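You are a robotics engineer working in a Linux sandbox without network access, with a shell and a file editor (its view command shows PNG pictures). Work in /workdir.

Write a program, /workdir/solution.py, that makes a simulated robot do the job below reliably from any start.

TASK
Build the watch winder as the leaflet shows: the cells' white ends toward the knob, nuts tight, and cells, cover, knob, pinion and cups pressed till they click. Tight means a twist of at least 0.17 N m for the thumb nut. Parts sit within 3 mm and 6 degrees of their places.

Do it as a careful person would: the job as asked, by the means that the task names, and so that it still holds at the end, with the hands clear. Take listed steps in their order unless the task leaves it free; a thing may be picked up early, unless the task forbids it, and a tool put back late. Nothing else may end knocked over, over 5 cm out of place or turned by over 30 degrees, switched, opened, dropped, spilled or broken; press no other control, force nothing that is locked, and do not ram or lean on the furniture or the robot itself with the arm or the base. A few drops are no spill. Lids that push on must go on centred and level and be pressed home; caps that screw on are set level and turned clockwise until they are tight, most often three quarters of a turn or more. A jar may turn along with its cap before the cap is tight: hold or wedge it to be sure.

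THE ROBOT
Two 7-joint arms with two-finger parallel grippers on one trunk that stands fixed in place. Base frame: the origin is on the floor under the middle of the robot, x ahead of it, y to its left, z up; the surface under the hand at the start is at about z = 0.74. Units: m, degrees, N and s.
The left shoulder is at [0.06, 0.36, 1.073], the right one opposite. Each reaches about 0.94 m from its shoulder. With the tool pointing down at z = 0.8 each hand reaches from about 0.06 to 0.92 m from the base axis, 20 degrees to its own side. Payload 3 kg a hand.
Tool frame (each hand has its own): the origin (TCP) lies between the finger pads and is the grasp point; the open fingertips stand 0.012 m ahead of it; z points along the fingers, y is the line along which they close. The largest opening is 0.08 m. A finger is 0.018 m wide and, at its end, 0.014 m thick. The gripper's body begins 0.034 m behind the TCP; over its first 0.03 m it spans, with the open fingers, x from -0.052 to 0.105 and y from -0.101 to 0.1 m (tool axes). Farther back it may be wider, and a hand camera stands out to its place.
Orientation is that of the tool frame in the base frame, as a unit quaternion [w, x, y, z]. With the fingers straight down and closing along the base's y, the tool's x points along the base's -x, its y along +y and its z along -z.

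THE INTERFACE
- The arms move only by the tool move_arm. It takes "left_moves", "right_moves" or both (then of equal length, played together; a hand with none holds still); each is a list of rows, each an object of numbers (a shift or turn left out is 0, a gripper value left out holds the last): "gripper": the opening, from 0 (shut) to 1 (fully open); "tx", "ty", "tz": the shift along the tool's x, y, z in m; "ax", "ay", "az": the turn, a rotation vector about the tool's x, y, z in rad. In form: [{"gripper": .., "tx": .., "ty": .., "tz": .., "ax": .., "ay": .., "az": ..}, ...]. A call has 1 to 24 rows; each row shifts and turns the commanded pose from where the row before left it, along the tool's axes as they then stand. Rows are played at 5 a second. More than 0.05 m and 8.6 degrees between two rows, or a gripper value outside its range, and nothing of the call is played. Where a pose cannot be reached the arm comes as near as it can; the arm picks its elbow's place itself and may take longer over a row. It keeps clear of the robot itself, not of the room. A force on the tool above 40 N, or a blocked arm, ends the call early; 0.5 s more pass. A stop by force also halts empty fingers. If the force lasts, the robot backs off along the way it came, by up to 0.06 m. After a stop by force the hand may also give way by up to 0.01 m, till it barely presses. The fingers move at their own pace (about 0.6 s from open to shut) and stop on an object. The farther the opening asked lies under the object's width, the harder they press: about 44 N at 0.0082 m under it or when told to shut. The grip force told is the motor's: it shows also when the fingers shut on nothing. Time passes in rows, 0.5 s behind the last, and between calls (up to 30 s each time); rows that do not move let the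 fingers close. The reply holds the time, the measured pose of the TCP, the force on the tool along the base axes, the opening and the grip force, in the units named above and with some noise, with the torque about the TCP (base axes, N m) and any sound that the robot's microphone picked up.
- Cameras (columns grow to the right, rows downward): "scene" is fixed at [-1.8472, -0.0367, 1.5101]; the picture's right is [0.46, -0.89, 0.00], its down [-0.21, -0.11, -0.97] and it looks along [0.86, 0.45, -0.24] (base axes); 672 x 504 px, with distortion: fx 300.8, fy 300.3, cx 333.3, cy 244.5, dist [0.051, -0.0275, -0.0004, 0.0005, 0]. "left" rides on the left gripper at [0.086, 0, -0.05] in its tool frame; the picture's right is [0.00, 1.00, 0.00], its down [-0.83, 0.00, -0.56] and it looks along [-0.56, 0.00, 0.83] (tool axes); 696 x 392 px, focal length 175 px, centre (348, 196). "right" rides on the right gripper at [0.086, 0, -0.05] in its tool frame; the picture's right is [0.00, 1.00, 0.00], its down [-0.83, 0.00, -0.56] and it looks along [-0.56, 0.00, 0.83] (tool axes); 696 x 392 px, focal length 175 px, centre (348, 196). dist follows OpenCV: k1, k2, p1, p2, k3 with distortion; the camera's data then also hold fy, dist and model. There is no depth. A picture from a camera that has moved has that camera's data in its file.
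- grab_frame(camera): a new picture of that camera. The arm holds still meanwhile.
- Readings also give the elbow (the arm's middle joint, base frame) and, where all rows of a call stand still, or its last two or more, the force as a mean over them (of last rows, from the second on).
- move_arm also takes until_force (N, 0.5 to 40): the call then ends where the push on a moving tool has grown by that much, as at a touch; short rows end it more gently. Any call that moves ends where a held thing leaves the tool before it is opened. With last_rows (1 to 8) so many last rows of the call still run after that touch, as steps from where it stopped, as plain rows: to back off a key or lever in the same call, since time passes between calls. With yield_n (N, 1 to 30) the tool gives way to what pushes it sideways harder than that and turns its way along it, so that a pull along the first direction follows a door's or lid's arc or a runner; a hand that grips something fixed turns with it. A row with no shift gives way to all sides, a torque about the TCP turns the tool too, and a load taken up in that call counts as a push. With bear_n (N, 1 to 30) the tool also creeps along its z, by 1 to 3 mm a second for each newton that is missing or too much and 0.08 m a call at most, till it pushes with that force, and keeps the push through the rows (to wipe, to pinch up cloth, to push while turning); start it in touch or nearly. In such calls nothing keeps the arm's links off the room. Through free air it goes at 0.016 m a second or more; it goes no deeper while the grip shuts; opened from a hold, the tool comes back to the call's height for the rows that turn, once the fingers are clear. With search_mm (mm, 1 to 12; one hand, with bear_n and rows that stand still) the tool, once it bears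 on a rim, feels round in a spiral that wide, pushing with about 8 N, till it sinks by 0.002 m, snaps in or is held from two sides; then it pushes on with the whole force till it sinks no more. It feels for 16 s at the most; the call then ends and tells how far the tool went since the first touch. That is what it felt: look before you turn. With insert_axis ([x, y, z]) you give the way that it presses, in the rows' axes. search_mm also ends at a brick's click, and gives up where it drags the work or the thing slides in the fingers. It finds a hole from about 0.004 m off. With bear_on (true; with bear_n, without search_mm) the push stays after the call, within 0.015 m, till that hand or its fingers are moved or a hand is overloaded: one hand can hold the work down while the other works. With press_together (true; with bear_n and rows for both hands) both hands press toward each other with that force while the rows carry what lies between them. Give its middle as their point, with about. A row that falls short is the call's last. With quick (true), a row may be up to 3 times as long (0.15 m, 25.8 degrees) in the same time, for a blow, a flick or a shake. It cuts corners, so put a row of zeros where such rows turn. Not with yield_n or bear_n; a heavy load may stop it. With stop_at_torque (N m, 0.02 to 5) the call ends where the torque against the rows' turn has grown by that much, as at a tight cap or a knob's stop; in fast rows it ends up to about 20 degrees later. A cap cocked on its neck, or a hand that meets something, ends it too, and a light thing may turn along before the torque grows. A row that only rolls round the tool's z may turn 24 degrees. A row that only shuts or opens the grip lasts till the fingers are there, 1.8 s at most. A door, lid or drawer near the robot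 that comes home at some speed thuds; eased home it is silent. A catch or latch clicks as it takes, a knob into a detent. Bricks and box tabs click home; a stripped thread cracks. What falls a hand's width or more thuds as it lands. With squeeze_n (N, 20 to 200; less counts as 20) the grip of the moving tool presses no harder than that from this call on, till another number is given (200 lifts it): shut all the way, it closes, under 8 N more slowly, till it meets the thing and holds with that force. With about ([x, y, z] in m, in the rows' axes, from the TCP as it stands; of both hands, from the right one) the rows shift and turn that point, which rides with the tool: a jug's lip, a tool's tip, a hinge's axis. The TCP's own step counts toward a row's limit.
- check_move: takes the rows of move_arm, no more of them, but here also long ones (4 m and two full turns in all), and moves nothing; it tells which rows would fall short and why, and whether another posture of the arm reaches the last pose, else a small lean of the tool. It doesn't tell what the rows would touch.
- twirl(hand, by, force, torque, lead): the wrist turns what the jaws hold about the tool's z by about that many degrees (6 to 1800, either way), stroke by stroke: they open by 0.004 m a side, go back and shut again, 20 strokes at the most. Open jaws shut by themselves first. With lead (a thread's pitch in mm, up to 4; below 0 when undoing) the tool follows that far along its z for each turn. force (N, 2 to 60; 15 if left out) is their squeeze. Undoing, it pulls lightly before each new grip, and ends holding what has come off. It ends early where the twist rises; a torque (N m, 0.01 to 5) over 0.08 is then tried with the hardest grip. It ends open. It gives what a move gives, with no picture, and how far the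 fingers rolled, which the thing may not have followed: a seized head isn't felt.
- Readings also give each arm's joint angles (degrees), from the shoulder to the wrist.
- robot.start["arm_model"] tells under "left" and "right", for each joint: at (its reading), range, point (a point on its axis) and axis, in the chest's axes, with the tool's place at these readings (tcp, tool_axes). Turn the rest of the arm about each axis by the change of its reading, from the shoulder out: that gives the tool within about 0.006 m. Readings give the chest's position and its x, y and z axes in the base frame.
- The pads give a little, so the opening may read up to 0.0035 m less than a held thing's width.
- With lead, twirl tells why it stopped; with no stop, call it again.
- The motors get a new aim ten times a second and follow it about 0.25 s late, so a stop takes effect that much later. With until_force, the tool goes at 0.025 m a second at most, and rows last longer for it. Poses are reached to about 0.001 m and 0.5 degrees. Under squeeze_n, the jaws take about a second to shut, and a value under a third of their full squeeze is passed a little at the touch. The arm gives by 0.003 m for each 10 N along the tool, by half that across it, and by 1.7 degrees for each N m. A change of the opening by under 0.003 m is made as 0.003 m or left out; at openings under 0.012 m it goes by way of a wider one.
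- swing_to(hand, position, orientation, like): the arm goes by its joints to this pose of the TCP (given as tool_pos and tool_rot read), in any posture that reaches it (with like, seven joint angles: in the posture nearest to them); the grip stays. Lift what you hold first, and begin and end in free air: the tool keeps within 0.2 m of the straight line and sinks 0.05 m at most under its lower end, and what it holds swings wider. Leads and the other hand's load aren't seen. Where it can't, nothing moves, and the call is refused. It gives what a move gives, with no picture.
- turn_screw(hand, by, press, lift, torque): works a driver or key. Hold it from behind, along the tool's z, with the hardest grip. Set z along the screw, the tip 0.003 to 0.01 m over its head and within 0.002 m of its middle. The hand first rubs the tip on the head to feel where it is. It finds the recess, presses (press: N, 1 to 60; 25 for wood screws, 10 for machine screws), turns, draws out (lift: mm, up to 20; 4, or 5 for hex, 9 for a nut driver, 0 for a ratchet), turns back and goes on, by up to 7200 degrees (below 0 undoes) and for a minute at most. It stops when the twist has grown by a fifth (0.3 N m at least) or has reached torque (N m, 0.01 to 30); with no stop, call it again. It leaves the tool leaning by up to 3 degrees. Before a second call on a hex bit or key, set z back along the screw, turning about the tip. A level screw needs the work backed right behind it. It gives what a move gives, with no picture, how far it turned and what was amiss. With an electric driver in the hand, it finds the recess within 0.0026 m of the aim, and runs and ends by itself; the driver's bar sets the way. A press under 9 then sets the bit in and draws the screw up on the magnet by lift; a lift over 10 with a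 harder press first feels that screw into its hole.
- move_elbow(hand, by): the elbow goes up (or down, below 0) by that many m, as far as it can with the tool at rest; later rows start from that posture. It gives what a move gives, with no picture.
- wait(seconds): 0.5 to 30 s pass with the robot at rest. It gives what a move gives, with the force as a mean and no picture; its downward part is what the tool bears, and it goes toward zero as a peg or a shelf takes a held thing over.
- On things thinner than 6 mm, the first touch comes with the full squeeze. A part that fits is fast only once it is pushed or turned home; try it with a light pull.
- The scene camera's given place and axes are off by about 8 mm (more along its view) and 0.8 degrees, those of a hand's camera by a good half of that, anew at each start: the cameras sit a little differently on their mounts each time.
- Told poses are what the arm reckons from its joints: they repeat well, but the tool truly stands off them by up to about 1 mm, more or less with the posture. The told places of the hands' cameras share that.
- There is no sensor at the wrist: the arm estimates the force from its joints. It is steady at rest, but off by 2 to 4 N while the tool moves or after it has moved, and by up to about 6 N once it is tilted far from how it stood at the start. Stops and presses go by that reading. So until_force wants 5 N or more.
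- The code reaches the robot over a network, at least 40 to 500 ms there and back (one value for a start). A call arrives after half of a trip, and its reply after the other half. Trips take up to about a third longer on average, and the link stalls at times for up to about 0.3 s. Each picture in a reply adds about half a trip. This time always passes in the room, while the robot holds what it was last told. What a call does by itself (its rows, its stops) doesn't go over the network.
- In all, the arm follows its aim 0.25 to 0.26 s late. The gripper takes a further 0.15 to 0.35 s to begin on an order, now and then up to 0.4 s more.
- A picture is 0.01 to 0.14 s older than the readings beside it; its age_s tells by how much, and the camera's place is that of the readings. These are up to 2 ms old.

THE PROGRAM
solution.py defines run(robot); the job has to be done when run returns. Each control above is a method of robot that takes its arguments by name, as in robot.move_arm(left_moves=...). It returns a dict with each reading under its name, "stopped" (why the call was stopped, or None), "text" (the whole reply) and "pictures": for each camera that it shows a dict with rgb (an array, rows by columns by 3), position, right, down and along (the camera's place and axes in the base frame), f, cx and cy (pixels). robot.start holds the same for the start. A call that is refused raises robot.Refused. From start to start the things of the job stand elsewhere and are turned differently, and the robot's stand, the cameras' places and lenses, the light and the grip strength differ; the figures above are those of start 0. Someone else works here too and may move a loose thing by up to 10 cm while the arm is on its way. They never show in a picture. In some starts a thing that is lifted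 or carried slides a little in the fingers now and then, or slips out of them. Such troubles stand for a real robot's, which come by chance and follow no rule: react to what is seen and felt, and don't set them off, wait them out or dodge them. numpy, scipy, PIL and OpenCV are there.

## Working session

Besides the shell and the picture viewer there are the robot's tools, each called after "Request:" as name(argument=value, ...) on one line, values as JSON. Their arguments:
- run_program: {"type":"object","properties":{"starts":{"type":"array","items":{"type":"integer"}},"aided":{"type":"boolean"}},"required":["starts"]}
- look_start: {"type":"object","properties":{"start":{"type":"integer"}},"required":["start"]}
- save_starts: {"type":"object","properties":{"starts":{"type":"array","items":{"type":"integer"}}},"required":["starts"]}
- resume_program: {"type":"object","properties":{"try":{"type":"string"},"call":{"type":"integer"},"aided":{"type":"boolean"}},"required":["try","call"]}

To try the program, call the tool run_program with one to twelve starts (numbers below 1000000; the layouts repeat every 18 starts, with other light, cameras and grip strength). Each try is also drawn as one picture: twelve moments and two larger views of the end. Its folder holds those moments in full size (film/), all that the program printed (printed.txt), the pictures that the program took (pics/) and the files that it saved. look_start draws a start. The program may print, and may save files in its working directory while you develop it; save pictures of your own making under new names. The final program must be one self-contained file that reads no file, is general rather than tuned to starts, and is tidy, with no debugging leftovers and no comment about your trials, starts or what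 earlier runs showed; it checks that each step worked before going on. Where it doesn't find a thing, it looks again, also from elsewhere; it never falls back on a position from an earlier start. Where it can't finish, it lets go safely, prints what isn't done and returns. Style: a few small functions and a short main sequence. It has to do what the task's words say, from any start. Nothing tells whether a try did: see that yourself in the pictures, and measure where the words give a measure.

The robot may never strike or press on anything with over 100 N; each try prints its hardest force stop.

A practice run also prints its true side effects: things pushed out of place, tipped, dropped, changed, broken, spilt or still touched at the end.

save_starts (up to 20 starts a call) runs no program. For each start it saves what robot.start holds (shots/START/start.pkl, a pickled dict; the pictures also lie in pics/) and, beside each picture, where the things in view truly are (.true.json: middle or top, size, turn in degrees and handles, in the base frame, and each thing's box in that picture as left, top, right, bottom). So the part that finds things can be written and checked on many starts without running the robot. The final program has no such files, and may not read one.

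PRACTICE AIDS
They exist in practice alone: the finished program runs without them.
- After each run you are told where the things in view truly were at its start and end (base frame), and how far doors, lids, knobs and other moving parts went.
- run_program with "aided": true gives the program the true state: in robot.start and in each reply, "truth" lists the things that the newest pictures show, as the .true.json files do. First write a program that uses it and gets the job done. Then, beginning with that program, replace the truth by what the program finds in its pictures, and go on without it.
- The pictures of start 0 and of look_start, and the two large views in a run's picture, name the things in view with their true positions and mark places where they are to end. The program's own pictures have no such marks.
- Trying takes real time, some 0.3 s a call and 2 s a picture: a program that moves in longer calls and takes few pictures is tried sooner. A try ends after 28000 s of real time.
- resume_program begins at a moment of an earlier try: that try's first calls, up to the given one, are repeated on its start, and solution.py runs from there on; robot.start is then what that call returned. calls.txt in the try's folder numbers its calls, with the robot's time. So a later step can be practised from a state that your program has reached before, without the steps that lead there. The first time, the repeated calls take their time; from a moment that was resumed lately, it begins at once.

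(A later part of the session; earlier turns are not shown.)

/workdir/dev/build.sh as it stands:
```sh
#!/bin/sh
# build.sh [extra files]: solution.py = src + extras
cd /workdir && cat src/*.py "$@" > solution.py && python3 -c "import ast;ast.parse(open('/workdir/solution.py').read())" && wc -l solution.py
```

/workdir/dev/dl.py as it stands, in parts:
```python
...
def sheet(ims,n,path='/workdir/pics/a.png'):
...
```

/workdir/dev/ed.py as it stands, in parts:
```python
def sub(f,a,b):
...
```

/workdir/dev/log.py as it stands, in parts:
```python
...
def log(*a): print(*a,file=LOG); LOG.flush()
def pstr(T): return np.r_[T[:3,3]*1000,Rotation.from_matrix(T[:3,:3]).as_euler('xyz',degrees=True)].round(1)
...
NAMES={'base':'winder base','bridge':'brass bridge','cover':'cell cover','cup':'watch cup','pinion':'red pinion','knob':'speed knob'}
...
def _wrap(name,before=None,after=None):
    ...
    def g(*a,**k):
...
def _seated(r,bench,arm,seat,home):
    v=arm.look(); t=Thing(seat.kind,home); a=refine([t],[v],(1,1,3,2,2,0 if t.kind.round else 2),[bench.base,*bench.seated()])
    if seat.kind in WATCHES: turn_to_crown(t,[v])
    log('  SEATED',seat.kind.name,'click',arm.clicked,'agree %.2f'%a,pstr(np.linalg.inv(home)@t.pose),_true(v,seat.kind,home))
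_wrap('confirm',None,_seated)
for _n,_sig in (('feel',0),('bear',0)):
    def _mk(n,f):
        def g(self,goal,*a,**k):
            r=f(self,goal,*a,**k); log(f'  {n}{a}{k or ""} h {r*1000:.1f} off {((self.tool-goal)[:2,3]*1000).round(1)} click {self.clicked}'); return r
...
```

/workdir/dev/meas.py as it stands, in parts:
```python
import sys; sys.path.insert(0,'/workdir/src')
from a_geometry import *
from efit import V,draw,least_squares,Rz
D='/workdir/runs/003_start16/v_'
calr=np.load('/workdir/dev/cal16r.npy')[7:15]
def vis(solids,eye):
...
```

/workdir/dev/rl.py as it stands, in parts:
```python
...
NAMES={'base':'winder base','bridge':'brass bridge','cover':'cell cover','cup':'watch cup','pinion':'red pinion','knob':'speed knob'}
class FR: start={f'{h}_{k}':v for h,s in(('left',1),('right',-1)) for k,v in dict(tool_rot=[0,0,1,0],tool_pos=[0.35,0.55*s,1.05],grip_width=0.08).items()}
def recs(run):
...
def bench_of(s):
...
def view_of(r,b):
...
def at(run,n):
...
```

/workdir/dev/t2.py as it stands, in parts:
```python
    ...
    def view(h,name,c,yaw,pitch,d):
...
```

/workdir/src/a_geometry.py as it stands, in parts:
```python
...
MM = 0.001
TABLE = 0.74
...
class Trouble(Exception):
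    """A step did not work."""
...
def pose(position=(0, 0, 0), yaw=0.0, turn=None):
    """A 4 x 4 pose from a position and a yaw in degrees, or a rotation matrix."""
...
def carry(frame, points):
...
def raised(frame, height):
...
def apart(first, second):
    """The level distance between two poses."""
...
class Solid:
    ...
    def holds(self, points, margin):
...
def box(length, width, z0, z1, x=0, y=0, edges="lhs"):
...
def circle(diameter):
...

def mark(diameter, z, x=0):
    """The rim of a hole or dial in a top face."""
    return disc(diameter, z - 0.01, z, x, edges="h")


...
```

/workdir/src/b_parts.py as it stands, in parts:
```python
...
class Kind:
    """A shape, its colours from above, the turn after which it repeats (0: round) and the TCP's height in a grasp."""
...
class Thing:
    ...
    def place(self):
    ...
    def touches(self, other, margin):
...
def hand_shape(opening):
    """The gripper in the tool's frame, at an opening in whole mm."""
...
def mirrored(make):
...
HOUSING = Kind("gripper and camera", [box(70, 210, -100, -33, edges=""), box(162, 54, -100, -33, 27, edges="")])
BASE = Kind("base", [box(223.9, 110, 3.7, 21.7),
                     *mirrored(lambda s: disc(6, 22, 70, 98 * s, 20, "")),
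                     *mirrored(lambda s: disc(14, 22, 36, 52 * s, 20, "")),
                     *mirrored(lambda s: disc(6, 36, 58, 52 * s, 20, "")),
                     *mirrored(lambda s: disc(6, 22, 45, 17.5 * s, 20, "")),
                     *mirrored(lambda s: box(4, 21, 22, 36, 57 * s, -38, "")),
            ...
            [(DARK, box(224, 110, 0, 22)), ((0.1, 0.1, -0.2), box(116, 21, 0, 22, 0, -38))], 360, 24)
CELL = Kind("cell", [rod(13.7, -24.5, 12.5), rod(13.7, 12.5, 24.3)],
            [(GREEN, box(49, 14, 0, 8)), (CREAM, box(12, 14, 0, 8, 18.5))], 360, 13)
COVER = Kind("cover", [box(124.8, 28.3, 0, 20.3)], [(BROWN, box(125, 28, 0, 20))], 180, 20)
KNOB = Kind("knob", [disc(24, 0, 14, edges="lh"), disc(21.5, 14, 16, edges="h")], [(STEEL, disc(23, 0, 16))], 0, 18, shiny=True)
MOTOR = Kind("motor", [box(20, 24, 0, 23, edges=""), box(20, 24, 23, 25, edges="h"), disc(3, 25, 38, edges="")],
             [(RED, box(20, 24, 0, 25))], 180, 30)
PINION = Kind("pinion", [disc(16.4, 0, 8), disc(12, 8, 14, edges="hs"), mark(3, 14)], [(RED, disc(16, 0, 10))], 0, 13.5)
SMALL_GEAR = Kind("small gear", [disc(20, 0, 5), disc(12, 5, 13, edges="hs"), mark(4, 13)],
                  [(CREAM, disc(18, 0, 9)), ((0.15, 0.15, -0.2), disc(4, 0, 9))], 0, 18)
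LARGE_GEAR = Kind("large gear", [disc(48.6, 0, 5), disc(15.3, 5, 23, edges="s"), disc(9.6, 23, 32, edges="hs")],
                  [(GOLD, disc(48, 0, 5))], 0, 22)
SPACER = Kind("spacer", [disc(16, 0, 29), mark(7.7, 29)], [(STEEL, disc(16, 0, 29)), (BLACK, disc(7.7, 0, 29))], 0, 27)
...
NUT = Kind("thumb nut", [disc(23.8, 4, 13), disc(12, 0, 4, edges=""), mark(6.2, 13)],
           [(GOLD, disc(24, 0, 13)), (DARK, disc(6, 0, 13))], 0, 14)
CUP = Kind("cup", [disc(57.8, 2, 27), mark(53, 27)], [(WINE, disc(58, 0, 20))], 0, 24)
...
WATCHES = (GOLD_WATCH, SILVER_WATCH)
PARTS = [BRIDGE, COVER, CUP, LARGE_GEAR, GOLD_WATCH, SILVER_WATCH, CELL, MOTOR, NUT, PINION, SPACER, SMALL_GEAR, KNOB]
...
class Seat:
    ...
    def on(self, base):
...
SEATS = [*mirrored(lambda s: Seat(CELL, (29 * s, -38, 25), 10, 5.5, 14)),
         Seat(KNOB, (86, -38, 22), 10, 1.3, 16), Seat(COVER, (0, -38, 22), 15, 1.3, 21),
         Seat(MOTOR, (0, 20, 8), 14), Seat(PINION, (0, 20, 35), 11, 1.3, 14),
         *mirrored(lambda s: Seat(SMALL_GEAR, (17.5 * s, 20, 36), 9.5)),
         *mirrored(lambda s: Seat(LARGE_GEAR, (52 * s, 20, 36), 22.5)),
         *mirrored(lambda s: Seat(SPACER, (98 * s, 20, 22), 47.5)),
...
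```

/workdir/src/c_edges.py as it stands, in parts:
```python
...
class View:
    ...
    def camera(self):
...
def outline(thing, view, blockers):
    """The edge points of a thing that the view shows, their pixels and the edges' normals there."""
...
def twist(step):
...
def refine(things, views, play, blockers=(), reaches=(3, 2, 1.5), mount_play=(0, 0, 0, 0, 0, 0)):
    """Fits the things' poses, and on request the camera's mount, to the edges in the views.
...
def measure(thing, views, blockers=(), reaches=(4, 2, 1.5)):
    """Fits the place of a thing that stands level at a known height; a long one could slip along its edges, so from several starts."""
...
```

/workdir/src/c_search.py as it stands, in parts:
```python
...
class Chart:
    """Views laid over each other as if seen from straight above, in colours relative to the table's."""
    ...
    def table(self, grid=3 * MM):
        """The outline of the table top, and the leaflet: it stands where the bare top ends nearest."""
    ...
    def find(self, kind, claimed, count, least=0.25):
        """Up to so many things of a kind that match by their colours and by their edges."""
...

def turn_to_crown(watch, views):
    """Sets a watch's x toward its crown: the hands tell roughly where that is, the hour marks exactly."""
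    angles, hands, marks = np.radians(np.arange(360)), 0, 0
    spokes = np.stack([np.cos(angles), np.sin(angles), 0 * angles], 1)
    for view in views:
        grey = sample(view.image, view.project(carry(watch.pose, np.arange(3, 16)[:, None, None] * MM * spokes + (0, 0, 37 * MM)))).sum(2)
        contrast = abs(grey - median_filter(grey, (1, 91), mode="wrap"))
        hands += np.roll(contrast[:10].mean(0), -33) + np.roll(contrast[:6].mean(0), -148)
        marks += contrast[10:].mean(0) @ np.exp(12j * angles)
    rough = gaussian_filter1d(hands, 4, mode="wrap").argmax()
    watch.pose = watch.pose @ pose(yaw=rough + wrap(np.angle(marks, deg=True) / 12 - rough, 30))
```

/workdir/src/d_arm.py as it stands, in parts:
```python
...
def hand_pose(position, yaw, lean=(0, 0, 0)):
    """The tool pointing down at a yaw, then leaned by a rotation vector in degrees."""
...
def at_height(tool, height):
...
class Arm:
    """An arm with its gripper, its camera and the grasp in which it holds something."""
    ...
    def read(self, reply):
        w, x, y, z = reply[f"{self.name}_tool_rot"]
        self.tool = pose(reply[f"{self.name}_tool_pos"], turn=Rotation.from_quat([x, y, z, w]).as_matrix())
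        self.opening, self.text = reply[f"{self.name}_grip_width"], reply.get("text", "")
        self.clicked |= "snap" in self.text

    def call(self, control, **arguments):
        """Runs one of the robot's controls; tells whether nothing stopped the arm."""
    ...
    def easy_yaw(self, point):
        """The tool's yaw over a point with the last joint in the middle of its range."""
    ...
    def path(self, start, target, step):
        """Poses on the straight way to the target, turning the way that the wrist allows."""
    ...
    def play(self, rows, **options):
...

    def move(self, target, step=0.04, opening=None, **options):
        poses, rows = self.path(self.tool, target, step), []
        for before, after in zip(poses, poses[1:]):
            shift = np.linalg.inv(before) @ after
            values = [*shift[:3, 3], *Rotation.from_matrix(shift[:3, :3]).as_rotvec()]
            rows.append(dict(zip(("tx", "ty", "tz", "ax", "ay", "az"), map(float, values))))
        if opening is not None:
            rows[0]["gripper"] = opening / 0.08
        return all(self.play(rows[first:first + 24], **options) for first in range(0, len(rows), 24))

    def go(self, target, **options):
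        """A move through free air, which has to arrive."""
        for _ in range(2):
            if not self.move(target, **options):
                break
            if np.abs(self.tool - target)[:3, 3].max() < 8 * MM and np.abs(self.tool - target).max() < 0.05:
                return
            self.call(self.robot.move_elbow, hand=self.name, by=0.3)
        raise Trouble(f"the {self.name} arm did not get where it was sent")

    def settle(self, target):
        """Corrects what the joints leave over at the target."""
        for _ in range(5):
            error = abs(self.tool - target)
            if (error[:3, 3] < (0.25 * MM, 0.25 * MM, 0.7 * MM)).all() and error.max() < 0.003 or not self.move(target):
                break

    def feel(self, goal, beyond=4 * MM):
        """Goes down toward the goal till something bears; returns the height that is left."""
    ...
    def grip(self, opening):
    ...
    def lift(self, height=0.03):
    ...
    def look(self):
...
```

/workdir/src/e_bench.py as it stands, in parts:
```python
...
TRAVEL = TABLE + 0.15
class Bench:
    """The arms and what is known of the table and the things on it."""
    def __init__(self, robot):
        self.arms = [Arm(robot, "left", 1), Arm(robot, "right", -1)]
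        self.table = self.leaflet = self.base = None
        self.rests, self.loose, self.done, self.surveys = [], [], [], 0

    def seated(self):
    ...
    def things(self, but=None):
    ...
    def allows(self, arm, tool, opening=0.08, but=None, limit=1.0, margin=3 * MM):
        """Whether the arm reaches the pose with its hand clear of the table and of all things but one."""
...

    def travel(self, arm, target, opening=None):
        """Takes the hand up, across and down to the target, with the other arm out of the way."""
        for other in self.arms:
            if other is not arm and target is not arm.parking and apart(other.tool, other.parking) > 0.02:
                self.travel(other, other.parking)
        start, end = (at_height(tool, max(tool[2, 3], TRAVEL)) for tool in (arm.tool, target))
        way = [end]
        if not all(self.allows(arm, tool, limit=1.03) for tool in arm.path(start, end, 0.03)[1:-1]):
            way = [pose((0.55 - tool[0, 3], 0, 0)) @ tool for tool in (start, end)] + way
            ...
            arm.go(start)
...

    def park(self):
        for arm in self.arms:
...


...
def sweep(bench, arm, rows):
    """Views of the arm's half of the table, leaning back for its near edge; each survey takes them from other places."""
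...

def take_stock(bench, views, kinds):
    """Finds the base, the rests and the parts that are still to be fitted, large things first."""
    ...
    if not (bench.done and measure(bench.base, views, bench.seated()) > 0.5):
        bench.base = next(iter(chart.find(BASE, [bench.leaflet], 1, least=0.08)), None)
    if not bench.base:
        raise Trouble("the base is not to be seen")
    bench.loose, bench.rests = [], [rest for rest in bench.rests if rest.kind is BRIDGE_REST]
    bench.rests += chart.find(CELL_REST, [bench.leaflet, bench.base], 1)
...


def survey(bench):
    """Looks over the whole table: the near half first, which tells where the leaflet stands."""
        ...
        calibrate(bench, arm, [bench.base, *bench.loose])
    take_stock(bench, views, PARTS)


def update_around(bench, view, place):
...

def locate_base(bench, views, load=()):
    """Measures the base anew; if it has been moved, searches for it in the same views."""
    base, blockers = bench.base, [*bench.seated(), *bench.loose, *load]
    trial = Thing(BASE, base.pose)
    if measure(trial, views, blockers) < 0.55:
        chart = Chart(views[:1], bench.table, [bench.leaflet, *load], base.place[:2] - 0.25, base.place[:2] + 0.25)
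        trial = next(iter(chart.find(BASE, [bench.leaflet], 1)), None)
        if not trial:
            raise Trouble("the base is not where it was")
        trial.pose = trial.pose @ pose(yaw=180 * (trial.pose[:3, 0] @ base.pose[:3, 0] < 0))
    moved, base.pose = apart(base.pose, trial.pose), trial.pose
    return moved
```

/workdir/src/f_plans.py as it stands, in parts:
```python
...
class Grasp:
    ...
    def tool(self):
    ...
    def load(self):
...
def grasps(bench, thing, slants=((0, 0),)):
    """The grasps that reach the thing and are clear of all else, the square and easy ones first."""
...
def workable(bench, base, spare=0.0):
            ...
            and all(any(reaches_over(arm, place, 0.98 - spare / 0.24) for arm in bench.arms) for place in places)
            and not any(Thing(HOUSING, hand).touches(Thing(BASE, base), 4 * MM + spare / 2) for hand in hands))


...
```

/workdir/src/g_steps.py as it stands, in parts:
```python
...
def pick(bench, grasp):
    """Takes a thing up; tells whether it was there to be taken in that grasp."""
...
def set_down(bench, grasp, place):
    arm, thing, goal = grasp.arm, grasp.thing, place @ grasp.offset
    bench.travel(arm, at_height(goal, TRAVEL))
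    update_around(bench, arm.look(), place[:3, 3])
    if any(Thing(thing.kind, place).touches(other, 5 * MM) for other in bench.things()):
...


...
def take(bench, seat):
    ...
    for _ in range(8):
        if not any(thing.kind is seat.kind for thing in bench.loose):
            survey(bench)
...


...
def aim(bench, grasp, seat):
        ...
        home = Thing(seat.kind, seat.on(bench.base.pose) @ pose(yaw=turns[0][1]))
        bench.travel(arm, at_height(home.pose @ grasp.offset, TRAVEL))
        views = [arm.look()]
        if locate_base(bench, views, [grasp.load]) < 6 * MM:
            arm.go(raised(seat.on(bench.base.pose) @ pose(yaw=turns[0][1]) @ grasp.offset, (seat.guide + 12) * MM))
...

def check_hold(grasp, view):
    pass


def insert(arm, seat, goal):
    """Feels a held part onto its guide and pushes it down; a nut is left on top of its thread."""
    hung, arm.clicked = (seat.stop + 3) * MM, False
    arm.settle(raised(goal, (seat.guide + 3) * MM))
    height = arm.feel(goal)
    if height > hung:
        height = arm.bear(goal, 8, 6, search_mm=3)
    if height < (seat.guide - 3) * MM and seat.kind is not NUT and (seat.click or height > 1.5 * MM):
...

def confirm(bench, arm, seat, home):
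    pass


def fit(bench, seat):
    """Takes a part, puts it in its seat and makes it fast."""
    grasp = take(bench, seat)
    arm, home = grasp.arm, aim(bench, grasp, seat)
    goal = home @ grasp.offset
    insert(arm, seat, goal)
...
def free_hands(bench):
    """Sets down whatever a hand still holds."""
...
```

```bash
cd /workdir
cat dev/ed.py; cat > /tmp/e.py <<'E'
import sys; sys.path.insert(0,'/workdir/dev')
from ed import *
sub('d_arm','''        self.opening, self.text = reply[f"{self.name}_grip_width"], reply.get("text", "")
''','''        self.opening, self.text = reply[f"{self.name}_grip_width"], reply.get("text", "")
        self.askew = abs(reply[f"{self.name}_joint angles"][2]) > 60
''')
sub('d_arm','''    def settle(self, target):''','''    def straighten(self):
        """Brings the elbow back over the shoulder, at a place where the tool hardly has to swing for it."""
        ready = hand_pose(self.shoulder + (0.545, 0, 0), 0)
        self.go(ready)
        self.call(self.robot.move_elbow, hand=self.name, by=0.3)
        self.call(self.robot.swing_to, hand=self.name, position=ready[:3, 3].tolist(), orientation=[0, 0, 1, 0], like=[0, 0, 0, 118, 0, 62, 0])

    def settle(self, target):''')
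sub('e_bench','''        start, end = (at_height(tool, max(tool[2, 3], TRAVEL)) for tool in (arm.tool, target))
''','''        if arm.askew and not arm.grasp:
            arm.go(at_height(arm.tool, max(arm.tool[2, 3], TRAVEL)))
            arm.straighten()
        start, end = (at_height(tool, max(tool[2, 3], TRAVEL)) for tool in (arm.tool, target))
''')
E
python3 /tmp/e.py; sed -i "s/grip_width=0.08).items()}/grip_width=0.08,**{'joint angles':[0]*7}).items()}/" dev/rl.py; python3 - <<'E'
import pickle,glob
s=pickle.load(open(sorted(glob.glob('/workdir/shots/*/start.pkl'))[0],'rb'))
for j in s['arm_model']['left']['joints'] if 'joints' in s['arm_model']['left'] else s['arm_model']['left'].items(): print(j)
E
```

```text
def sub(f,a,b):
    f='/workdir/'+f; s=open(f).read(); assert s.count(a)==1,(f,a,s.count(a)); open(f,'w').write(s.replace(a,b))
def between(f,a,b,new):
    f='/workdir/'+f; s=open(f).read(); i=s.index(a); j=s.index(b,i) if b else len(s); open(f,'w').write(s[:i]+new+s[j:])
('at', [8.95, -0.31, 3.59, 118.09, -0.04, 62.26, 12.49])
('range', [[-164.0, 164.0], [-99.0, 99.0], [-164.0, 164.0], [6.0, 174.0], [-164.0, 164.0], [-33.0, 179.0], [-209.0, 119.0]])
('point', [[0.06, 0.36, 0.0], [0.06, 0.36, 0.0], [0.0583, 0.3603, 0.316], [0.1388, 0.3424, 0.3164], [0.508, 0.2603, 0.2105], [0.508, 0.2603, 0.2105], [0.5939, 0.2413, 0.1034]])
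('axis', [[0.0, 0.0, -1.0], [0.1555, 0.9878, 0.0], [0.0054, -0.0008, -1.0], [0.217, 0.9762, 0.0003], [-0.8637, 0.1919, 0.4661], [0.2173, 0.9761, 0.0009], [0.0006, -0.001, 1.0]])
('slides', [False, False, False, False, False, False, False])
('tcp', [0.5938, 0.2414, 0.0034])
('tool_axes', [[-1.0, 0.001, 0.0006], [0.001, 1.0, 0.001], [-0.0006, 0.001, -1.0]])Traceback (most recent call last):
  File "/tmp/e.py", line 3, in <module>
    sub('d_arm','''        self.opening, self.text = reply[f"{self.name}_grip_width"], reply.get("text", "")
    ~~~^^^^^^^^^^^^^^^^^^^^^^^^^^^^^^^^^^^^^^^^^^^^^^^^^^^^^^^^^^^^^^^^^^^^^^^^^^^^^^^^^^^^^^^^^^^^^^^^^^^^^
    ''','''        self.opening, self.text = reply[f"{self.name}_grip_width"], reply.get("text", "")
    ^^^^^^^^^^^^^^^^^^^^^^^^^^^^^^^^^^^^^^^^^^^^^^^^^^^^^^^^^^^^^^^^^^^^^^^^^^^^^^^^^^^^^^^^^^^^^^^^
            self.askew = abs(reply[f"{self.name}_joint angles"][2]) > 60
            ^^^^^^^^^^^^^^^^^^^^^^^^^^^^^^^^^^^^^^^^^^^^^^^^^^^^^^^^^^^^
    ''')
    ^^^^
  File "/workdir/dev/ed.py", line 2, in sub
    f='/workdir/'+f; s=open(f).read(); assert s.count(a)==1,(f,a,s.count(a)); open(f,'w').write(s.replace(a,b))
                       ~~~~^^^
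FileNotFoundError: [Errno 2] No such file or directory: '/workdir/d_arm'
```

```bash
cd /workdir; cat > dev/ed.py <<'E'
def _p(f): return '/workdir/'+f if '/' in f else f'/workdir/src/{f}.py'
def sub(f,a,b):
    f=_p(f); s=open(f).read(); assert s.count(a)==1,(f,a,s.count(a)); open(f,'w').write(s.replace(a,b))
def between(f,a,b,new):
    f=_p(f); s=open(f).read(); i=s.index(a); j=s.index(b,i) if b else len(s); open(f,'w').write(s[:i]+new+s[j:])
E
python3 /tmp/e.py; cd dev; cat > o3.py <<'E'
from rl import *
FIT=Kind("fittings",[*mirrored(lambda s: mark(14,36,52*s)),box(21,25,21.6,21.7,edges="h"),box(118,21,22,24,0,-58,"h"),*mirrored(lambda s: box(4,21,22,36,57*s,-58,"h"))])
for d in sorted(glob.glob('/workdir/runs/02[45]_*')):
    run=os.path.basename(d); R=recs(run)
    n0,s=eval(open(d+'/states.txt').readline())
    rs=[r for r in R.values() if r['n']<=n0]; k=[i for i,r in enumerate(rs) if any(t[0]=='base' for t in r['state']['things'])][0]
    st=[r['state'] for r in R.values() if len(r['state']['things'])>15][0]
    b=bench_of(st); V=[view_of(r,b) for r in rs[:k]]; C=[view_of(r,b) for r in rs[k:k+10]]
    out=[]
    for views in (sorted(V,key=lambda v:np.linalg.norm(v.camera[:3,3]-b.base.place))[:3],C[:5],C[5:]):
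        out.append([round(refine([Thing(FIT,b.base.pose@pose(yaw=y)@pose((0,0.02,0)))],views,(0.5,0.5,0,0,0,0.3),(),(1.5,)),2) for y in (0,180)])
    print(run,np.array(out).tolist())
E
python3 o3.py
```

```text
024_start1 [[0.63, 0.1], [0.6, 0.13], [0.65, 0.11]]
024_start16 [[0.65, 0.1], [0.63, 0.06], [0.65, 0.1]]
024_start2 [[0.65, 0.1], [0.52, 0.07], [0.67, 0.13]]
024_start5 [[0.62, 0.11], [0.62, 0.11], [0.63, 0.26]]
025_start0 [[0.58, 0.12], [0.68, 0.09], [0.62, 0.09]]
025_start10 [[0.66, 0.16], [0.57, 0.08], [0.57, 0.12]]
025_start11 [[0.55, 0.11], [0.51, 0.07], [0.59, 0.12]]
025_start12 [[0.12, 0.63], [0.08, 0.56], [0.09, 0.65]]
025_start13 [[0.54, 0.08], [0.62, 0.15], [0.61, 0.11]]
025_start14 [[0.63, 0.08], [0.67, 0.12], [0.62, 0.12]]
025_start3 [[0.61, 0.09], [0.68, 0.07], [0.67, 0.11]]
025_start4 [[0.59, 0.1], [0.6, 0.12], [0.63, 0.1]]
025_start6 [[0.62, 0.11], [0.63, 0.12], [0.57, 0.13]]
025_start7 [[0.66, 0.11], [0.65, 0.09], [0.61, 0.13]]
025_start8 [[0.71, 0.14], [0.6, 0.08], [0.63, 0.11]]
025_start9 [[0.6, 0.08], [0.62, 0.11], [0.6, 0.11]]
```

```bash
cd /workdir; cat > /tmp/e.py <<'E'
import sys; sys.path.insert(0,'/workdir/dev')
from ed import *
sub('b_parts','''CELL = Kind(''','''FITTINGS = Kind("fittings of the base", [*mirrored(lambda s: mark(14, 36, 52 * s, 20)), box(21, 25, 21.6, 21.7, 0, 20, "h"),
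                                         *mirrored(lambda s: box(4, 21, 22, 36, 57 * s, -38, "h")), box(118, 21, 22, 24, 0, -38, "h")])
CELL = Kind(''')
sub('a_geometry','''def mark(diameter, z, x=0):''','''def mark(diameter, z, x=0, y=0):''')
sub('a_geometry','''z - 0.01, z, x, edges="h")''','''z - 0.01, z, x, y, "h")''')
sub('c_search','''def turn_to_crown(''','''def turn_to_front(base, views):
    """Turns the base end for end if its fittings are seen that way round."""
    nearest = sorted(views, key=lambda view: np.linalg.norm(view.camera[:3, 3] - base.place))[:3]
    base.pose = max((base.pose, base.pose @ pose(yaw=180)), key=lambda place: measure(Thing(FITTINGS, place), nearest, reaches=(1.5,)))


def turn_to_crown(''')
sub('e_bench','''        bench.base = next(iter(chart.find(BASE, [bench.leaflet], 1, least=0.08)), None)
    if not bench.base:
        raise Trouble("the base is not to be seen")
''','''        found = chart.find(BASE, [bench.leaflet], 1, least=0.08)
        if not found:
            raise Trouble("the base is not to be seen")
        turn_to_front(found[0], views)
        bench.base = found[0]
''')
E
python3 /tmp/e.py; grep -B3 '!locate_base' runs/025_start11/log.txt runs/025_start6/log.txt | grep -E 'look|base moved' | cut -c1-150; grep -h 'base moved' runs/025_*/log.txt | sed -E 's/.*agree ([0-9.]+).*/\1/' | sort | uniq -c | head -20
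```

```text
runs/025_start11/log.txt-    #776 look right
runs/025_start11/log.txt-    #801 look right
runs/025_start11/log.txt-    #826 look right
runs/025_start11/log.txt-    #863 look right
runs/025_start6/log.txt-    #739 look right
      1 0.52
      2 0.55
      3 0.59
      2 0.60
      1 0.61
      2 0.62
      1 0.63
      1 0.66
      3 0.67
      3 0.68
      2 0.69
      3 0.70
      4 0.72
      5 0.73
      2 0.74
      2 0.75
      2 0.76
      3 0.78
      7 0.79
      4 0.80
```

```bash
cd /workdir/dev; cat > o4.py <<'E'
from rl import *
ims=[]
for run,n in (('025_start11',776),('025_start11',774),('025_start11',826),('025_start6',739)):
    R=recs(run)
    if n not in R: continue
    b,v=at(run,n); g=v.arm.grasp; t=Thing(BASE,b.base.pose); bl=[*b.seated(),*b.loose,g.load]
    a=measure(t,[v],bl); print(run,n,a,pstr(np.linalg.inv(b.base.pose)@t.pose),len(outline(t,v,bl)[1]))
    im=v.image[...,::-1].copy()
    for q in outline(b.base,v,bl)[1]: cv2.circle(im,np.int32(q*16),12,(0,255,0),-1,cv2.LINE_AA,4)
    ims.append(im)
sheet(ims,2)
E
python3 o4.py
```

```text
025_start11 776 0.4546502484389913 [-0.7  -0.53  0.    0.    0.    0.37] 171
025_start11 826 0.49017649038948796 [ 0.21 -0.03  0.    0.    0.    0.08] 165
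025_start6 739 0.5430521492696838 [ 0.14 -0.08  0.    0.    0.    0.08] 162
```

View /workdir/pics/a.png

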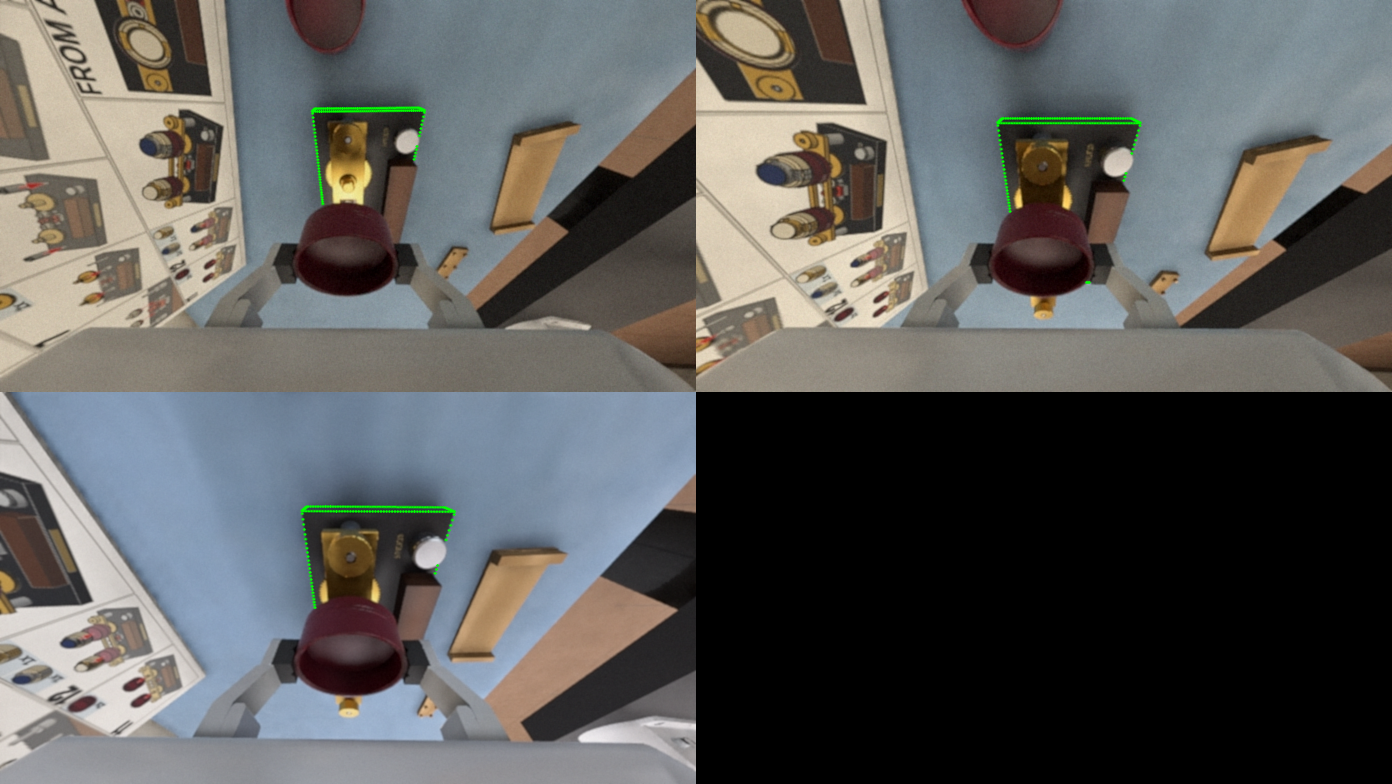

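```bash
cd /workdir/dev; cat > o5.py <<'E'
from rl import *
import re,collections
D=collections.defaultdict(list)
for d in sorted(glob.glob('/workdir/runs/02[45]_*')):
    run=os.path.basename(d); R=recs(run); L=open(d+'/log.txt').read().split('\n')
    for i,l in enumerate(L):
        if l.startswith('  hold agree'):
            n=int(re.search(r'#(\d+) look',L[i-1])[1]); r=R[n]; b=bench_of(r['state']); v=view_of(r,b); t=v.arm.grasp.load; p=t.pose
            a=refine([t],[v],(0.4,0.4,4,0,0,0),(),(6,3,2,1.5)); dz=(t.place-p[:3,3])[2]*1000
            m=re.search(r'true \[(.*?)\]',l); tz=float(m[1].split()[2]) if m else np.nan
            D[t.kind.name].append((a,dz,tz))
            if abs(dz)>1.5 or abs(tz)>1.6 or a<0.35: print(run,n,t.kind.name,'%.2f %.1f %.1f'%(a,dz,tz))
for k,v in D.items(): v=np.array(v); print(k,len(v),'agree min %.2f med %.2f'%(v[:,0].min(),np.median(v[:,0])),'dz-true mean %.2f sd %.2f'%(np.nanmean(v[:,1]-v[:,2]),np.nanstd(v[:,1]-v[:,2])))
E
python3 o5.py
```

```text
024_start1 136 cell 0.65 -0.4 -1.7
024_start16 143 cell 0.75 0.5 -2.2
024_start2 226 cell 0.45 0.2 -2.6
024_start5 201 cell 0.62 0.7 -2.0
024_start5 826 cup 0.64 -0.3 -80.5
025_start11 449 spacer 0.50 -1.5 -0.6
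025_start11 479 bridge 0.56 0.4 -1.7
025_start12 139 cell 0.69 0.3 -3.5
025_start12 280 motor 0.46 -2.2 nan
025_start12 380 motor 0.61 -1.6 nan
025_start12 412 motor 0.51 -1.9 nan
025_start13 352 pinion 0.28 0.3 0.9
025_start13 378 small gear 0.34 0.6 -0.1
025_start13 1080 silver watch 0.34 -0.1 -0.7
025_start14 228 motor 0.58 -1.2 -4.3
025_start14 264 motor 0.63 2.7 -0.0
025_start3 149 cell 0.51 0.6 -2.8
025_start3 569 thumb nut 0.89 0.6 -81.6
025_start4 649 thumb nut 0.79 0.7 -82.2
025_start6 635 thumb nut 0.87 0.2 -23.7
025_start7 170 cell 0.63 0.2 -1.8
025_start8 71 cell 0.68 1.5 -0.3
025_start9 145 cell 0.67 0.6 -1.7
cell 32 agree min 0.39 med 0.64 dz-true mean 1.46 sd 0.89
knob 16 agree min 0.67 med 0.74 dz-true mean 0.47 sd 0.36
cover 16 agree min 0.51 med 0.86 dz-true mean 0.28 sd 0.53
motor 17 agree min 0.36 med 0.58 dz-true mean 0.35 sd 1.39
pinion 11 agree min 0.28 med 0.75 dz-true mean 0.23 sd 0.57
small gear 21 agree min 0.34 med 0.76 dz-true mean 0.30 sd 0.38
large gear 20 agree min 0.43 med 0.61 dz-true mean 0.57 sd 0.38
spacer 19 agree min 0.50 med 0.87 dz-true mean 0.28 sd 0.51
bridge 8 agree min 0.56 med 0.81 dz-true mean 0.77 sd 0.64
thumb nut 16 agree min 0.73 med 0.90 dz-true mean 12.08 sd 27.23
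cup 15 agree min 0.57 med 0.64 dz-true mean 8.06 sd 24.05
gold watch 6 agree min 0.48 med 0.55 dz-true mean 0.65 sd 0.65
silver watch 6 agree min 0.34 med 0.50 dz-true mean 0.47 sd 0.45
```

```bash
cd /workdir; cat > /tmp/e.py <<'E'
import sys; sys.path.insert(0,'/workdir/dev')
from ed import *
between('d_arm','    def move(self, target','    def go(self','''    def follow(self, poses, opening=None, **options):
        rows = []
        for before, after in zip(poses, poses[1:]):
            shift = np.linalg.inv(before) @ after
            values = [*shift[:3, 3], *Rotation.from_matrix(shift[:3, :3]).as_rotvec()]
            rows.append(dict(zip(("tx", "ty", "tz", "ax", "ay", "az"), map(float, values))))
        if opening is not None:
            rows[0]["gripper"] = opening / 0.08
        return all(self.play(rows[first:first + 24], **options) for first in range(0, len(rows), 24))

    def move(self, target, step=0.04, **options):
        return self.follow(self.path(self.tool, target, step), **options)

    def is_at(self, target, slack=8 * MM):
        return abs(self.tool - target)[:3, 3].max() < slack and abs(self.tool - target).max() < 0.05

''')
between('d_arm','    def go(self','    def straighten','''    def go(self, target, **options):
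        """A move through free air, which has to arrive."""
        for _ in range(2):
            if self.is_at(target, 2 * MM) or self.move(target, **options) and self.is_at(target):
                return
            self.call(self.robot.move_elbow, hand=self.name, by=0.3)
        raise Trouble(f"the {self.name} arm did not get where it was sent")

''')
between('e_bench','    def travel(self','    def park(self','''    def over(self, arm, tool):
        """The pose raised for crossing the table. A load goes low, so that it cannot fall far, and rises near the base."""
        if not arm.grasp:
            return at_height(tool, max(tool[2, 3], TRAVEL))
        points = carry(tool, np.vstack([carry(np.linalg.inv(arm.grasp.offset), arm.grasp.thing.kind.cloud), HOUSING.cloud]))
        top = max(thing.place[2] + thing.kind.height for thing in (self.base, *self.seated()))
        floor = np.interp(np.linalg.norm((points - self.base.place)[:, :2], axis=1) - BASE.size, (0, 0.06), (top + 0.012, TABLE + 0.05))
        return raised(tool, max(0, (floor - points[:, 2]).max()))

    def travel(self, arm, target, opening=None):
        """Takes the hand up, across and down to the target, with the other arm out of the way."""
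        for other in self.arms:
            if other is not arm and target is not arm.parking and apart(other.tool, other.parking) > 0.02:
                self.travel(other, other.parking)
        arm.go(self.over(arm, arm.tool))
        if arm.askew and not arm.grasp:
            arm.straighten()
        for detour in ([], [pose((0.55 - tool[0, 3], 0, 0)) @ tool for tool in (arm.tool, target)]):
            stops = [at_height(arm.tool, TABLE) if arm.grasp else arm.tool, *detour, target]
            way = [self.over(arm, tool) for start, end in zip(stops, stops[1:]) for tool in arm.path(start, end, 0.028)[1:]]
            if all(self.allows(arm, tool, limit=1.03) for tool in way[:-1]):
                break
        if not arm.follow([arm.tool, *way], opening):
            raise Trouble(f"the {arm.name} arm met something on its way")
        arm.go(way[-1])
        arm.go(target)

''')
sub('e_bench','''self.rests, self.loose, self.done, self.surveys = [], [], [], 0''','''self.rests, self.loose, self.done, self.surveys, self.doubtful = [], [], [], 0, False''')
between('e_bench','def take_stock','    bench.loose, bench.rests = []','''def locate_base(bench, views, load=()):
    """Measures the base anew, and searches the same views for it if it seems to have been moved; returns by how much."""
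    blockers = [*bench.seated(), *bench.loose, *load]
    trials = [Thing(BASE, bench.base.pose)]
    ratings = [measure(trials[0], views, blockers)]
    if ratings[0] < 0.6:
        for found in Chart(views, bench.table, [bench.leaflet, *load]).find(BASE, [bench.leaflet], 1, least=0.08):
            trials.append(Thing(BASE, found.pose @ pose(yaw=180 * (found.pose[:3, 0] @ bench.base.pose[:3, 0] < 0))))
            ratings.append(measure(trials[1], views, load) - 0.05)
    if max(ratings) < 0.35:
        bench.doubtful = True
        raise Trouble("the base is not where it was")
    before, bench.base.pose = bench.base.pose, trials[np.argmax(ratings)].pose
    return apart(before, bench.base.pose)


def take_stock(bench, views, kinds):
    """Finds the base, the rests and the parts that are still to be fitted, large things first."""
    chart = Chart(views, bench.table, [bench.leaflet])
    if bench.done:
        locate_base(bench, views)
    else:
        found = chart.find(BASE, [bench.leaflet], 1, least=0.08)
        if not found:
            raise Trouble("the base is not to be seen")
        bench.base = found[0]
        turn_to_front(bench.base, views)
''')
between('e_bench','''

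def locate_base(bench, views, load=()):
    """Measures the base anew; if''',None,'')
sub('e_bench','''    take_stock(bench, views, PARTS)
''','''    take_stock(bench, views, PARTS)
    bench.doubtful = False
''')
sub('f_plans','''not any(Thing(HOUSING, hand).touches(Thing(BASE, base), 4 * MM + spare / 2) for hand in hands))''','''not any(Thing(piece, hand).touches(Thing(BASE, base), 5 * MM + spare / 2)
                        for hand in hands for piece in (HOUSING, hand_shape(42))))''')
sub('g_steps','''    bench.travel(arm, at_height(goal, TRAVEL))
    update_around''','''    bench.travel(arm, bench.over(arm, goal))
    update_around''')
sub('g_steps','''bench.travel(arm, at_height(home.pose @ grasp.offset, TRAVEL))
        views = [arm.look()]
        if locate_base(bench, views, [grasp.load]) < 6 * MM:''','''bench.travel(arm, bench.over(arm, home.pose @ grasp.offset))
        if locate_base(bench, [arm.look()], [grasp.load]) < 6 * MM:''')
sub('g_steps','''        if not any(thing.kind is seat.kind for thing in bench.loose):''','''        if bench.doubtful or not any(thing.kind is seat.kind for thing in bench.loose):''')
sub('g_steps','''def check_hold(grasp, view):
    pass
''','''def check_hold(grasp, view):
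    """Makes up for a part having slid down in the fingers."""
    load = grasp.load
    if refine([load], [view], (0.4, 0.4, 4, 0, 0, 0), reaches=(6, 3, 2, 1.5)) < 0.15:
        raise Trouble(f"the {load.kind.name} sits askew in the fingers")
    slide = grasp.load.place[2] - load.place[2]
    if slide > 1.5 * MM:
        grasp.offset = raised(grasp.offset, slide)
''')
sub('g_steps','''    if height > hung:
        raise Trouble(f"the {seat.kind.name} does not go in")''','''    if height > max(hung, (seat.guide - 3) * MM):
        raise Trouble(f"the {seat.kind.name} does not go in")''')
sub('g_steps','''def confirm(bench, arm, seat, home):
    pass
''','''def confirm(bench, arm, seat, home):
    """Looks whether a part that has been let go lies in its seat; one that stands high counts as loose again."""
    part = Thing(seat.kind, home)
    if refine([part], [arm.look()], (1, 1, 3, 0, 0, 0), [bench.base, *bench.seated()], (5, 3, 2, 1.5)) < 0.25:
        raise Trouble(f"the {seat.kind.name} is not in its seat")
    if part.place[2] > home[2, 3] + 3 * MM:
        bench.loose.append(part)
        raise Trouble(f"the {seat.kind.name} stands too high")
''')
sub('g_steps','''    confirm(bench, arm, seat, home)
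    bench.done''','''    if not arm.clicked:
        confirm(bench, arm, seat, home)
    bench.done''')
E
python3 /tmp/e.py; cd dev; cat > o6.py <<'E'
from rl import *
import re,collections
D=collections.defaultdict(list)
for d in sorted(glob.glob('/workdir/runs/02[45]_*')):
    run=os.path.basename(d); R=recs(run); L=open(d+'/log.txt').read().split('\n')
    if run=='025_start12': continue
    for i,l in enumerate(L):
        if l.startswith('  SEATED'):
            n=int(re.search(r'#(\d+) look',L[i-1])[1]); r=R[n]; b=bench_of(r['state']); v=view_of(r,b); seat=SEATS[len(b.done)]
            home=seat.on(b.base.pose); t=Thing(seat.kind,home); bl=[b.base,*b.seated()]
            a=refine([t],[v],(1,1,3,0,0,0),bl,(5,3,2,1.5)); dz=(t.place-home[:3,3])[2]*1000
            # same test before the part was there: the view taken while aiming
            D[t.kind.name].append((a,dz))
            if abs(dz)>1.8 or a<0.45: print(run,n,t.kind.name,'%.2f %.1f'%(a,dz),l[:40])
for k,v in D.items(): v=np.array(v); print(k,len(v),'agree min %.2f med %.2f'%(v[:,0].min(),np.median(v[:,0])),'dz mean %.2f sd %.2f max %.1f'%(v[:,1].mean(),v[:,1].std(),v[:,1].max()))
E
python3 o6.py
```

```text
024_start5 921 gold watch 0.69 -2.3   SEATED gold watch click False agree 0.
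025_start0 316 small gear 0.91 2.2   SEATED small gear click False agree 0.
025_start11 82 cell 0.42 1.1   SEATED cell click True agree 0.63 [-0.
025_start4 111 cell 0.81 2.2   SEATED cell click True agree 0.86 [ 0.
025_start4 445 small gear 0.91 2.2   SEATED small gear click False agree 0.
025_start8 313 small gear 0.81 1.9   SEATED small gear click False agree 0.
025_start9 825 silver watch 0.40 -0.2   SEATED silver watch click False agree 
cell 30 agree min 0.42 med 0.72 dz mean 1.18 sd 0.46 max 2.2
knob 15 agree min 0.63 med 0.74 dz mean 0.57 sd 0.54 max 1.5
cover 11 agree min 0.64 med 0.75 dz mean 0.04 sd 0.24 max 0.4
motor 11 agree min 0.90 med 1.00 dz mean 1.12 sd 0.41 max 1.7
pinion 11 agree min 0.46 med 0.76 dz mean 0.80 sd 0.17 max 1.1
small gear 21 agree min 0.59 med 0.78 dz mean 1.03 sd 0.59 max 2.2
large gear 20 agree min 0.66 med 0.74 dz mean 0.63 sd 0.41 max 1.4
spacer 19 agree min 0.69 med 0.87 dz mean 0.30 sd 0.38 max 1.4
bridge 8 agree min 0.55 med 0.78 dz mean 0.49 sd 0.56 max 1.6
thumb nut 16 agree min 0.57 med 0.79 dz mean -0.29 sd 0.58 max 0.5
cup 13 agree min 0.56 med 0.77 dz mean -0.07 sd 0.55 max 1.2
gold watch 6 agree min 0.59 med 0.65 dz mean -0.40 sd 1.32 max 1.4
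silver watch 6 agree min 0.40 med 0.55 dz mean -0.09 sd 0.43 max 0.5
```

```bash
cd /workdir; sed -i 's/if part.place\[2\] > home\[2, 3\] + 3 \* MM:/if part.place[2] > home[2, 3] + 3.5 * MM:/' src/g_steps.py; python3 - <<'E'
import sys; sys.path.insert(0,'/workdir/dev')
from ed import *
sub('dev/log.py','''_wrap('confirm',None,_seated)''','''_wrap('confirm',None,_seated)
_st=Arm.straighten
def _st2(self): log('  straighten',self.name); _st(self)
Arm.straighten=_st2''')
sub('dev/log.py','''    v=arm.look(); t=Thing(seat.kind,home)''','''    v=DEV['view']; t=Thing(seat.kind,home)''')
E
cat > dev/x4.py <<'E'

def roomy(bench,arm,but=None):
    spots=np.array(list(itertools.product(np.arange(0.42,0.72,0.02),arm.side*np.arange(0.0,0.5,0.02),[TABLE])))
    spots=spots[bench.table.holds(spots+(0,0,0.01),-0.09)]
    room=cKDTree(np.vstack([carry(o.pose,o.kind.cloud)[:,:2] for o in bench.things(but)])).query(spots[:,:2])[0]
    return spots[np.argsort(-room)],np.sort(-room)
def touch_test(bench):
    arm=min(bench.arms,key=lambda a:roomy(bench,a)[1][0])
    for lean in (-75,-62,-50,-40,20,30,40,55):
        done=False
        for spot in roomy(bench,arm)[0][:60]:
            for yaw in range(0,360,30):
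                tool=hand_pose(spot,yaw)@twist((0,0,0,0,np.radians(lean),0))
                low=carry(tool,HOUSING.corners)[:,2].min()-TABLE
                tool=raised(tool,max(-low,0.016)+0.006); deep=at_height(tool,TABLE+0.008)
                if bench.allows(arm,tool,0.02,limit=0.9) and not any(Thing(HOUSING,deep).touches(t,0.005) for t in bench.things()):
                    bench.travel(arm,raised(tool,0.01),opening=0.02); h=arm.feel(deep,0)
                    log(f'TOUCH lean {lean} x-axis z {tool[2,0]:.2f} model {-low*1000:.1f} tcp {(arm.tool[2,3]-TABLE)*1000:.1f}'); print(f'TOUCH lean {lean} model {-low*1000:.1f} tcp {(arm.tool[2,3]-TABLE)*1000:.1f}')
                    arm.lift(); done=True; break
            if done: break
def topple(bench,kind,lean):
    for thing in [t for t in bench.loose if t.kind is kind and not getattr(t,'down',0)]:
        grasp=next(grasps(bench,thing),None)
        if grasp and pick(bench,grasp): break
    else: return
    arm=grasp.arm
    for z in np.arange(0.04,0.2,0.01):
        for spot in roomy(bench,arm)[0][:40:4]:
            for yaw in range(0,360,30):
                tool=hand_pose(spot+(0,0,z),yaw)@twist((0,0,0,np.radians(lean)*(kind is COVER),np.radians(-lean)*(kind is not COVER),0))
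                if bench.allows(arm,tool,0.06,limit=0.9,margin=0.008): break
            else: continue
            break
        else: continue
        break
    bench.travel(arm,tool); place=grasp.load.place.copy(); arm.grasp=None; arm.grip(0.08); arm.play([{}]*3); arm.go(raised(arm.tool,0.1))
    place[2]=TABLE; thing.pose=pose(place); thing.down=1; bench.loose.append(thing)
    for k,(h,dy) in enumerate(((0.15,0),(0.075,0),(0.075,80),(0.075,-80))):
        tool=hand_pose(place+(0,0,h),arm.easy_yaw(place)+dy)
        if bench.allows(arm,tool):
            bench.travel(arm,tool,opening=0.08); v=arm.look()
            c=[t for t in v.truth if t['name']==NAMES.get(kind.name,kind.name) and np.linalg.norm(np.array(t['centre'][:2])-place[:2])<0.15]
            if c:
                t=min(c,key=lambda t:np.linalg.norm(np.array(t['centre'][:2])-place[:2])); place[:2]=t['centre'][:2]; thing.pose=pose(place)
                if k==0: print(kind.name,lean,round(z,2),t['tilt'],t['foot_top_z'])
            log('DOWN',kind.name,'|',v.n,'|',place.tolist(),'|',c and t)
def run(robot):
    bench=Bench(robot); survey(bench); seed=int(robot.start['left_tool_pos'][0]*1e4)
    rng=np.random.default_rng(seed)
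    try: touch_test(bench) if seed%3==0 else None
    except Trouble as e: print('touch',e)
    for kind in [KNOB,MOTOR,PINION,SMALL_GEAR,LARGE_GEAR,SPACER,NUT,CUP,WATCHES[seed%2],COVER,SMALL_GEAR,NUT]:
        try: topple(bench,kind,rng.choice([85,100,115,125]))
        except Trouble as e:
            print(kind.name,e)
            try: free_hands(bench)
            except Trouble as e: print(e); break
    log('FINAL')
    for arm in bench.arms: sweep(bench,arm,(0.4,0.58,0.71))
E
dev/build.sh dev/log.py dev/x4.py; grep -h 'left_tool_pos' -r shots/*/*.txt 2>/dev/null | head -3; python3 - <<'E'
import pickle,glob
for f in sorted(glob.glob('/workdir/shots/*/start.pkl')):
    s=pickle.load(open(f,'rb')); print(f.split('/')[3],int(s['left_tool_pos'][0]*1e4)%3,end='; ')
E
```

```text
1347 solution.py
0 1; 1 2; 10 0; 11 0; 12 2; 13 0; 14 2; 15 2; 16 2; 17 1; 2 2; 3 2; 4 2; 5 2; 6 2; 7 0; 8 0; 9 0; 
```

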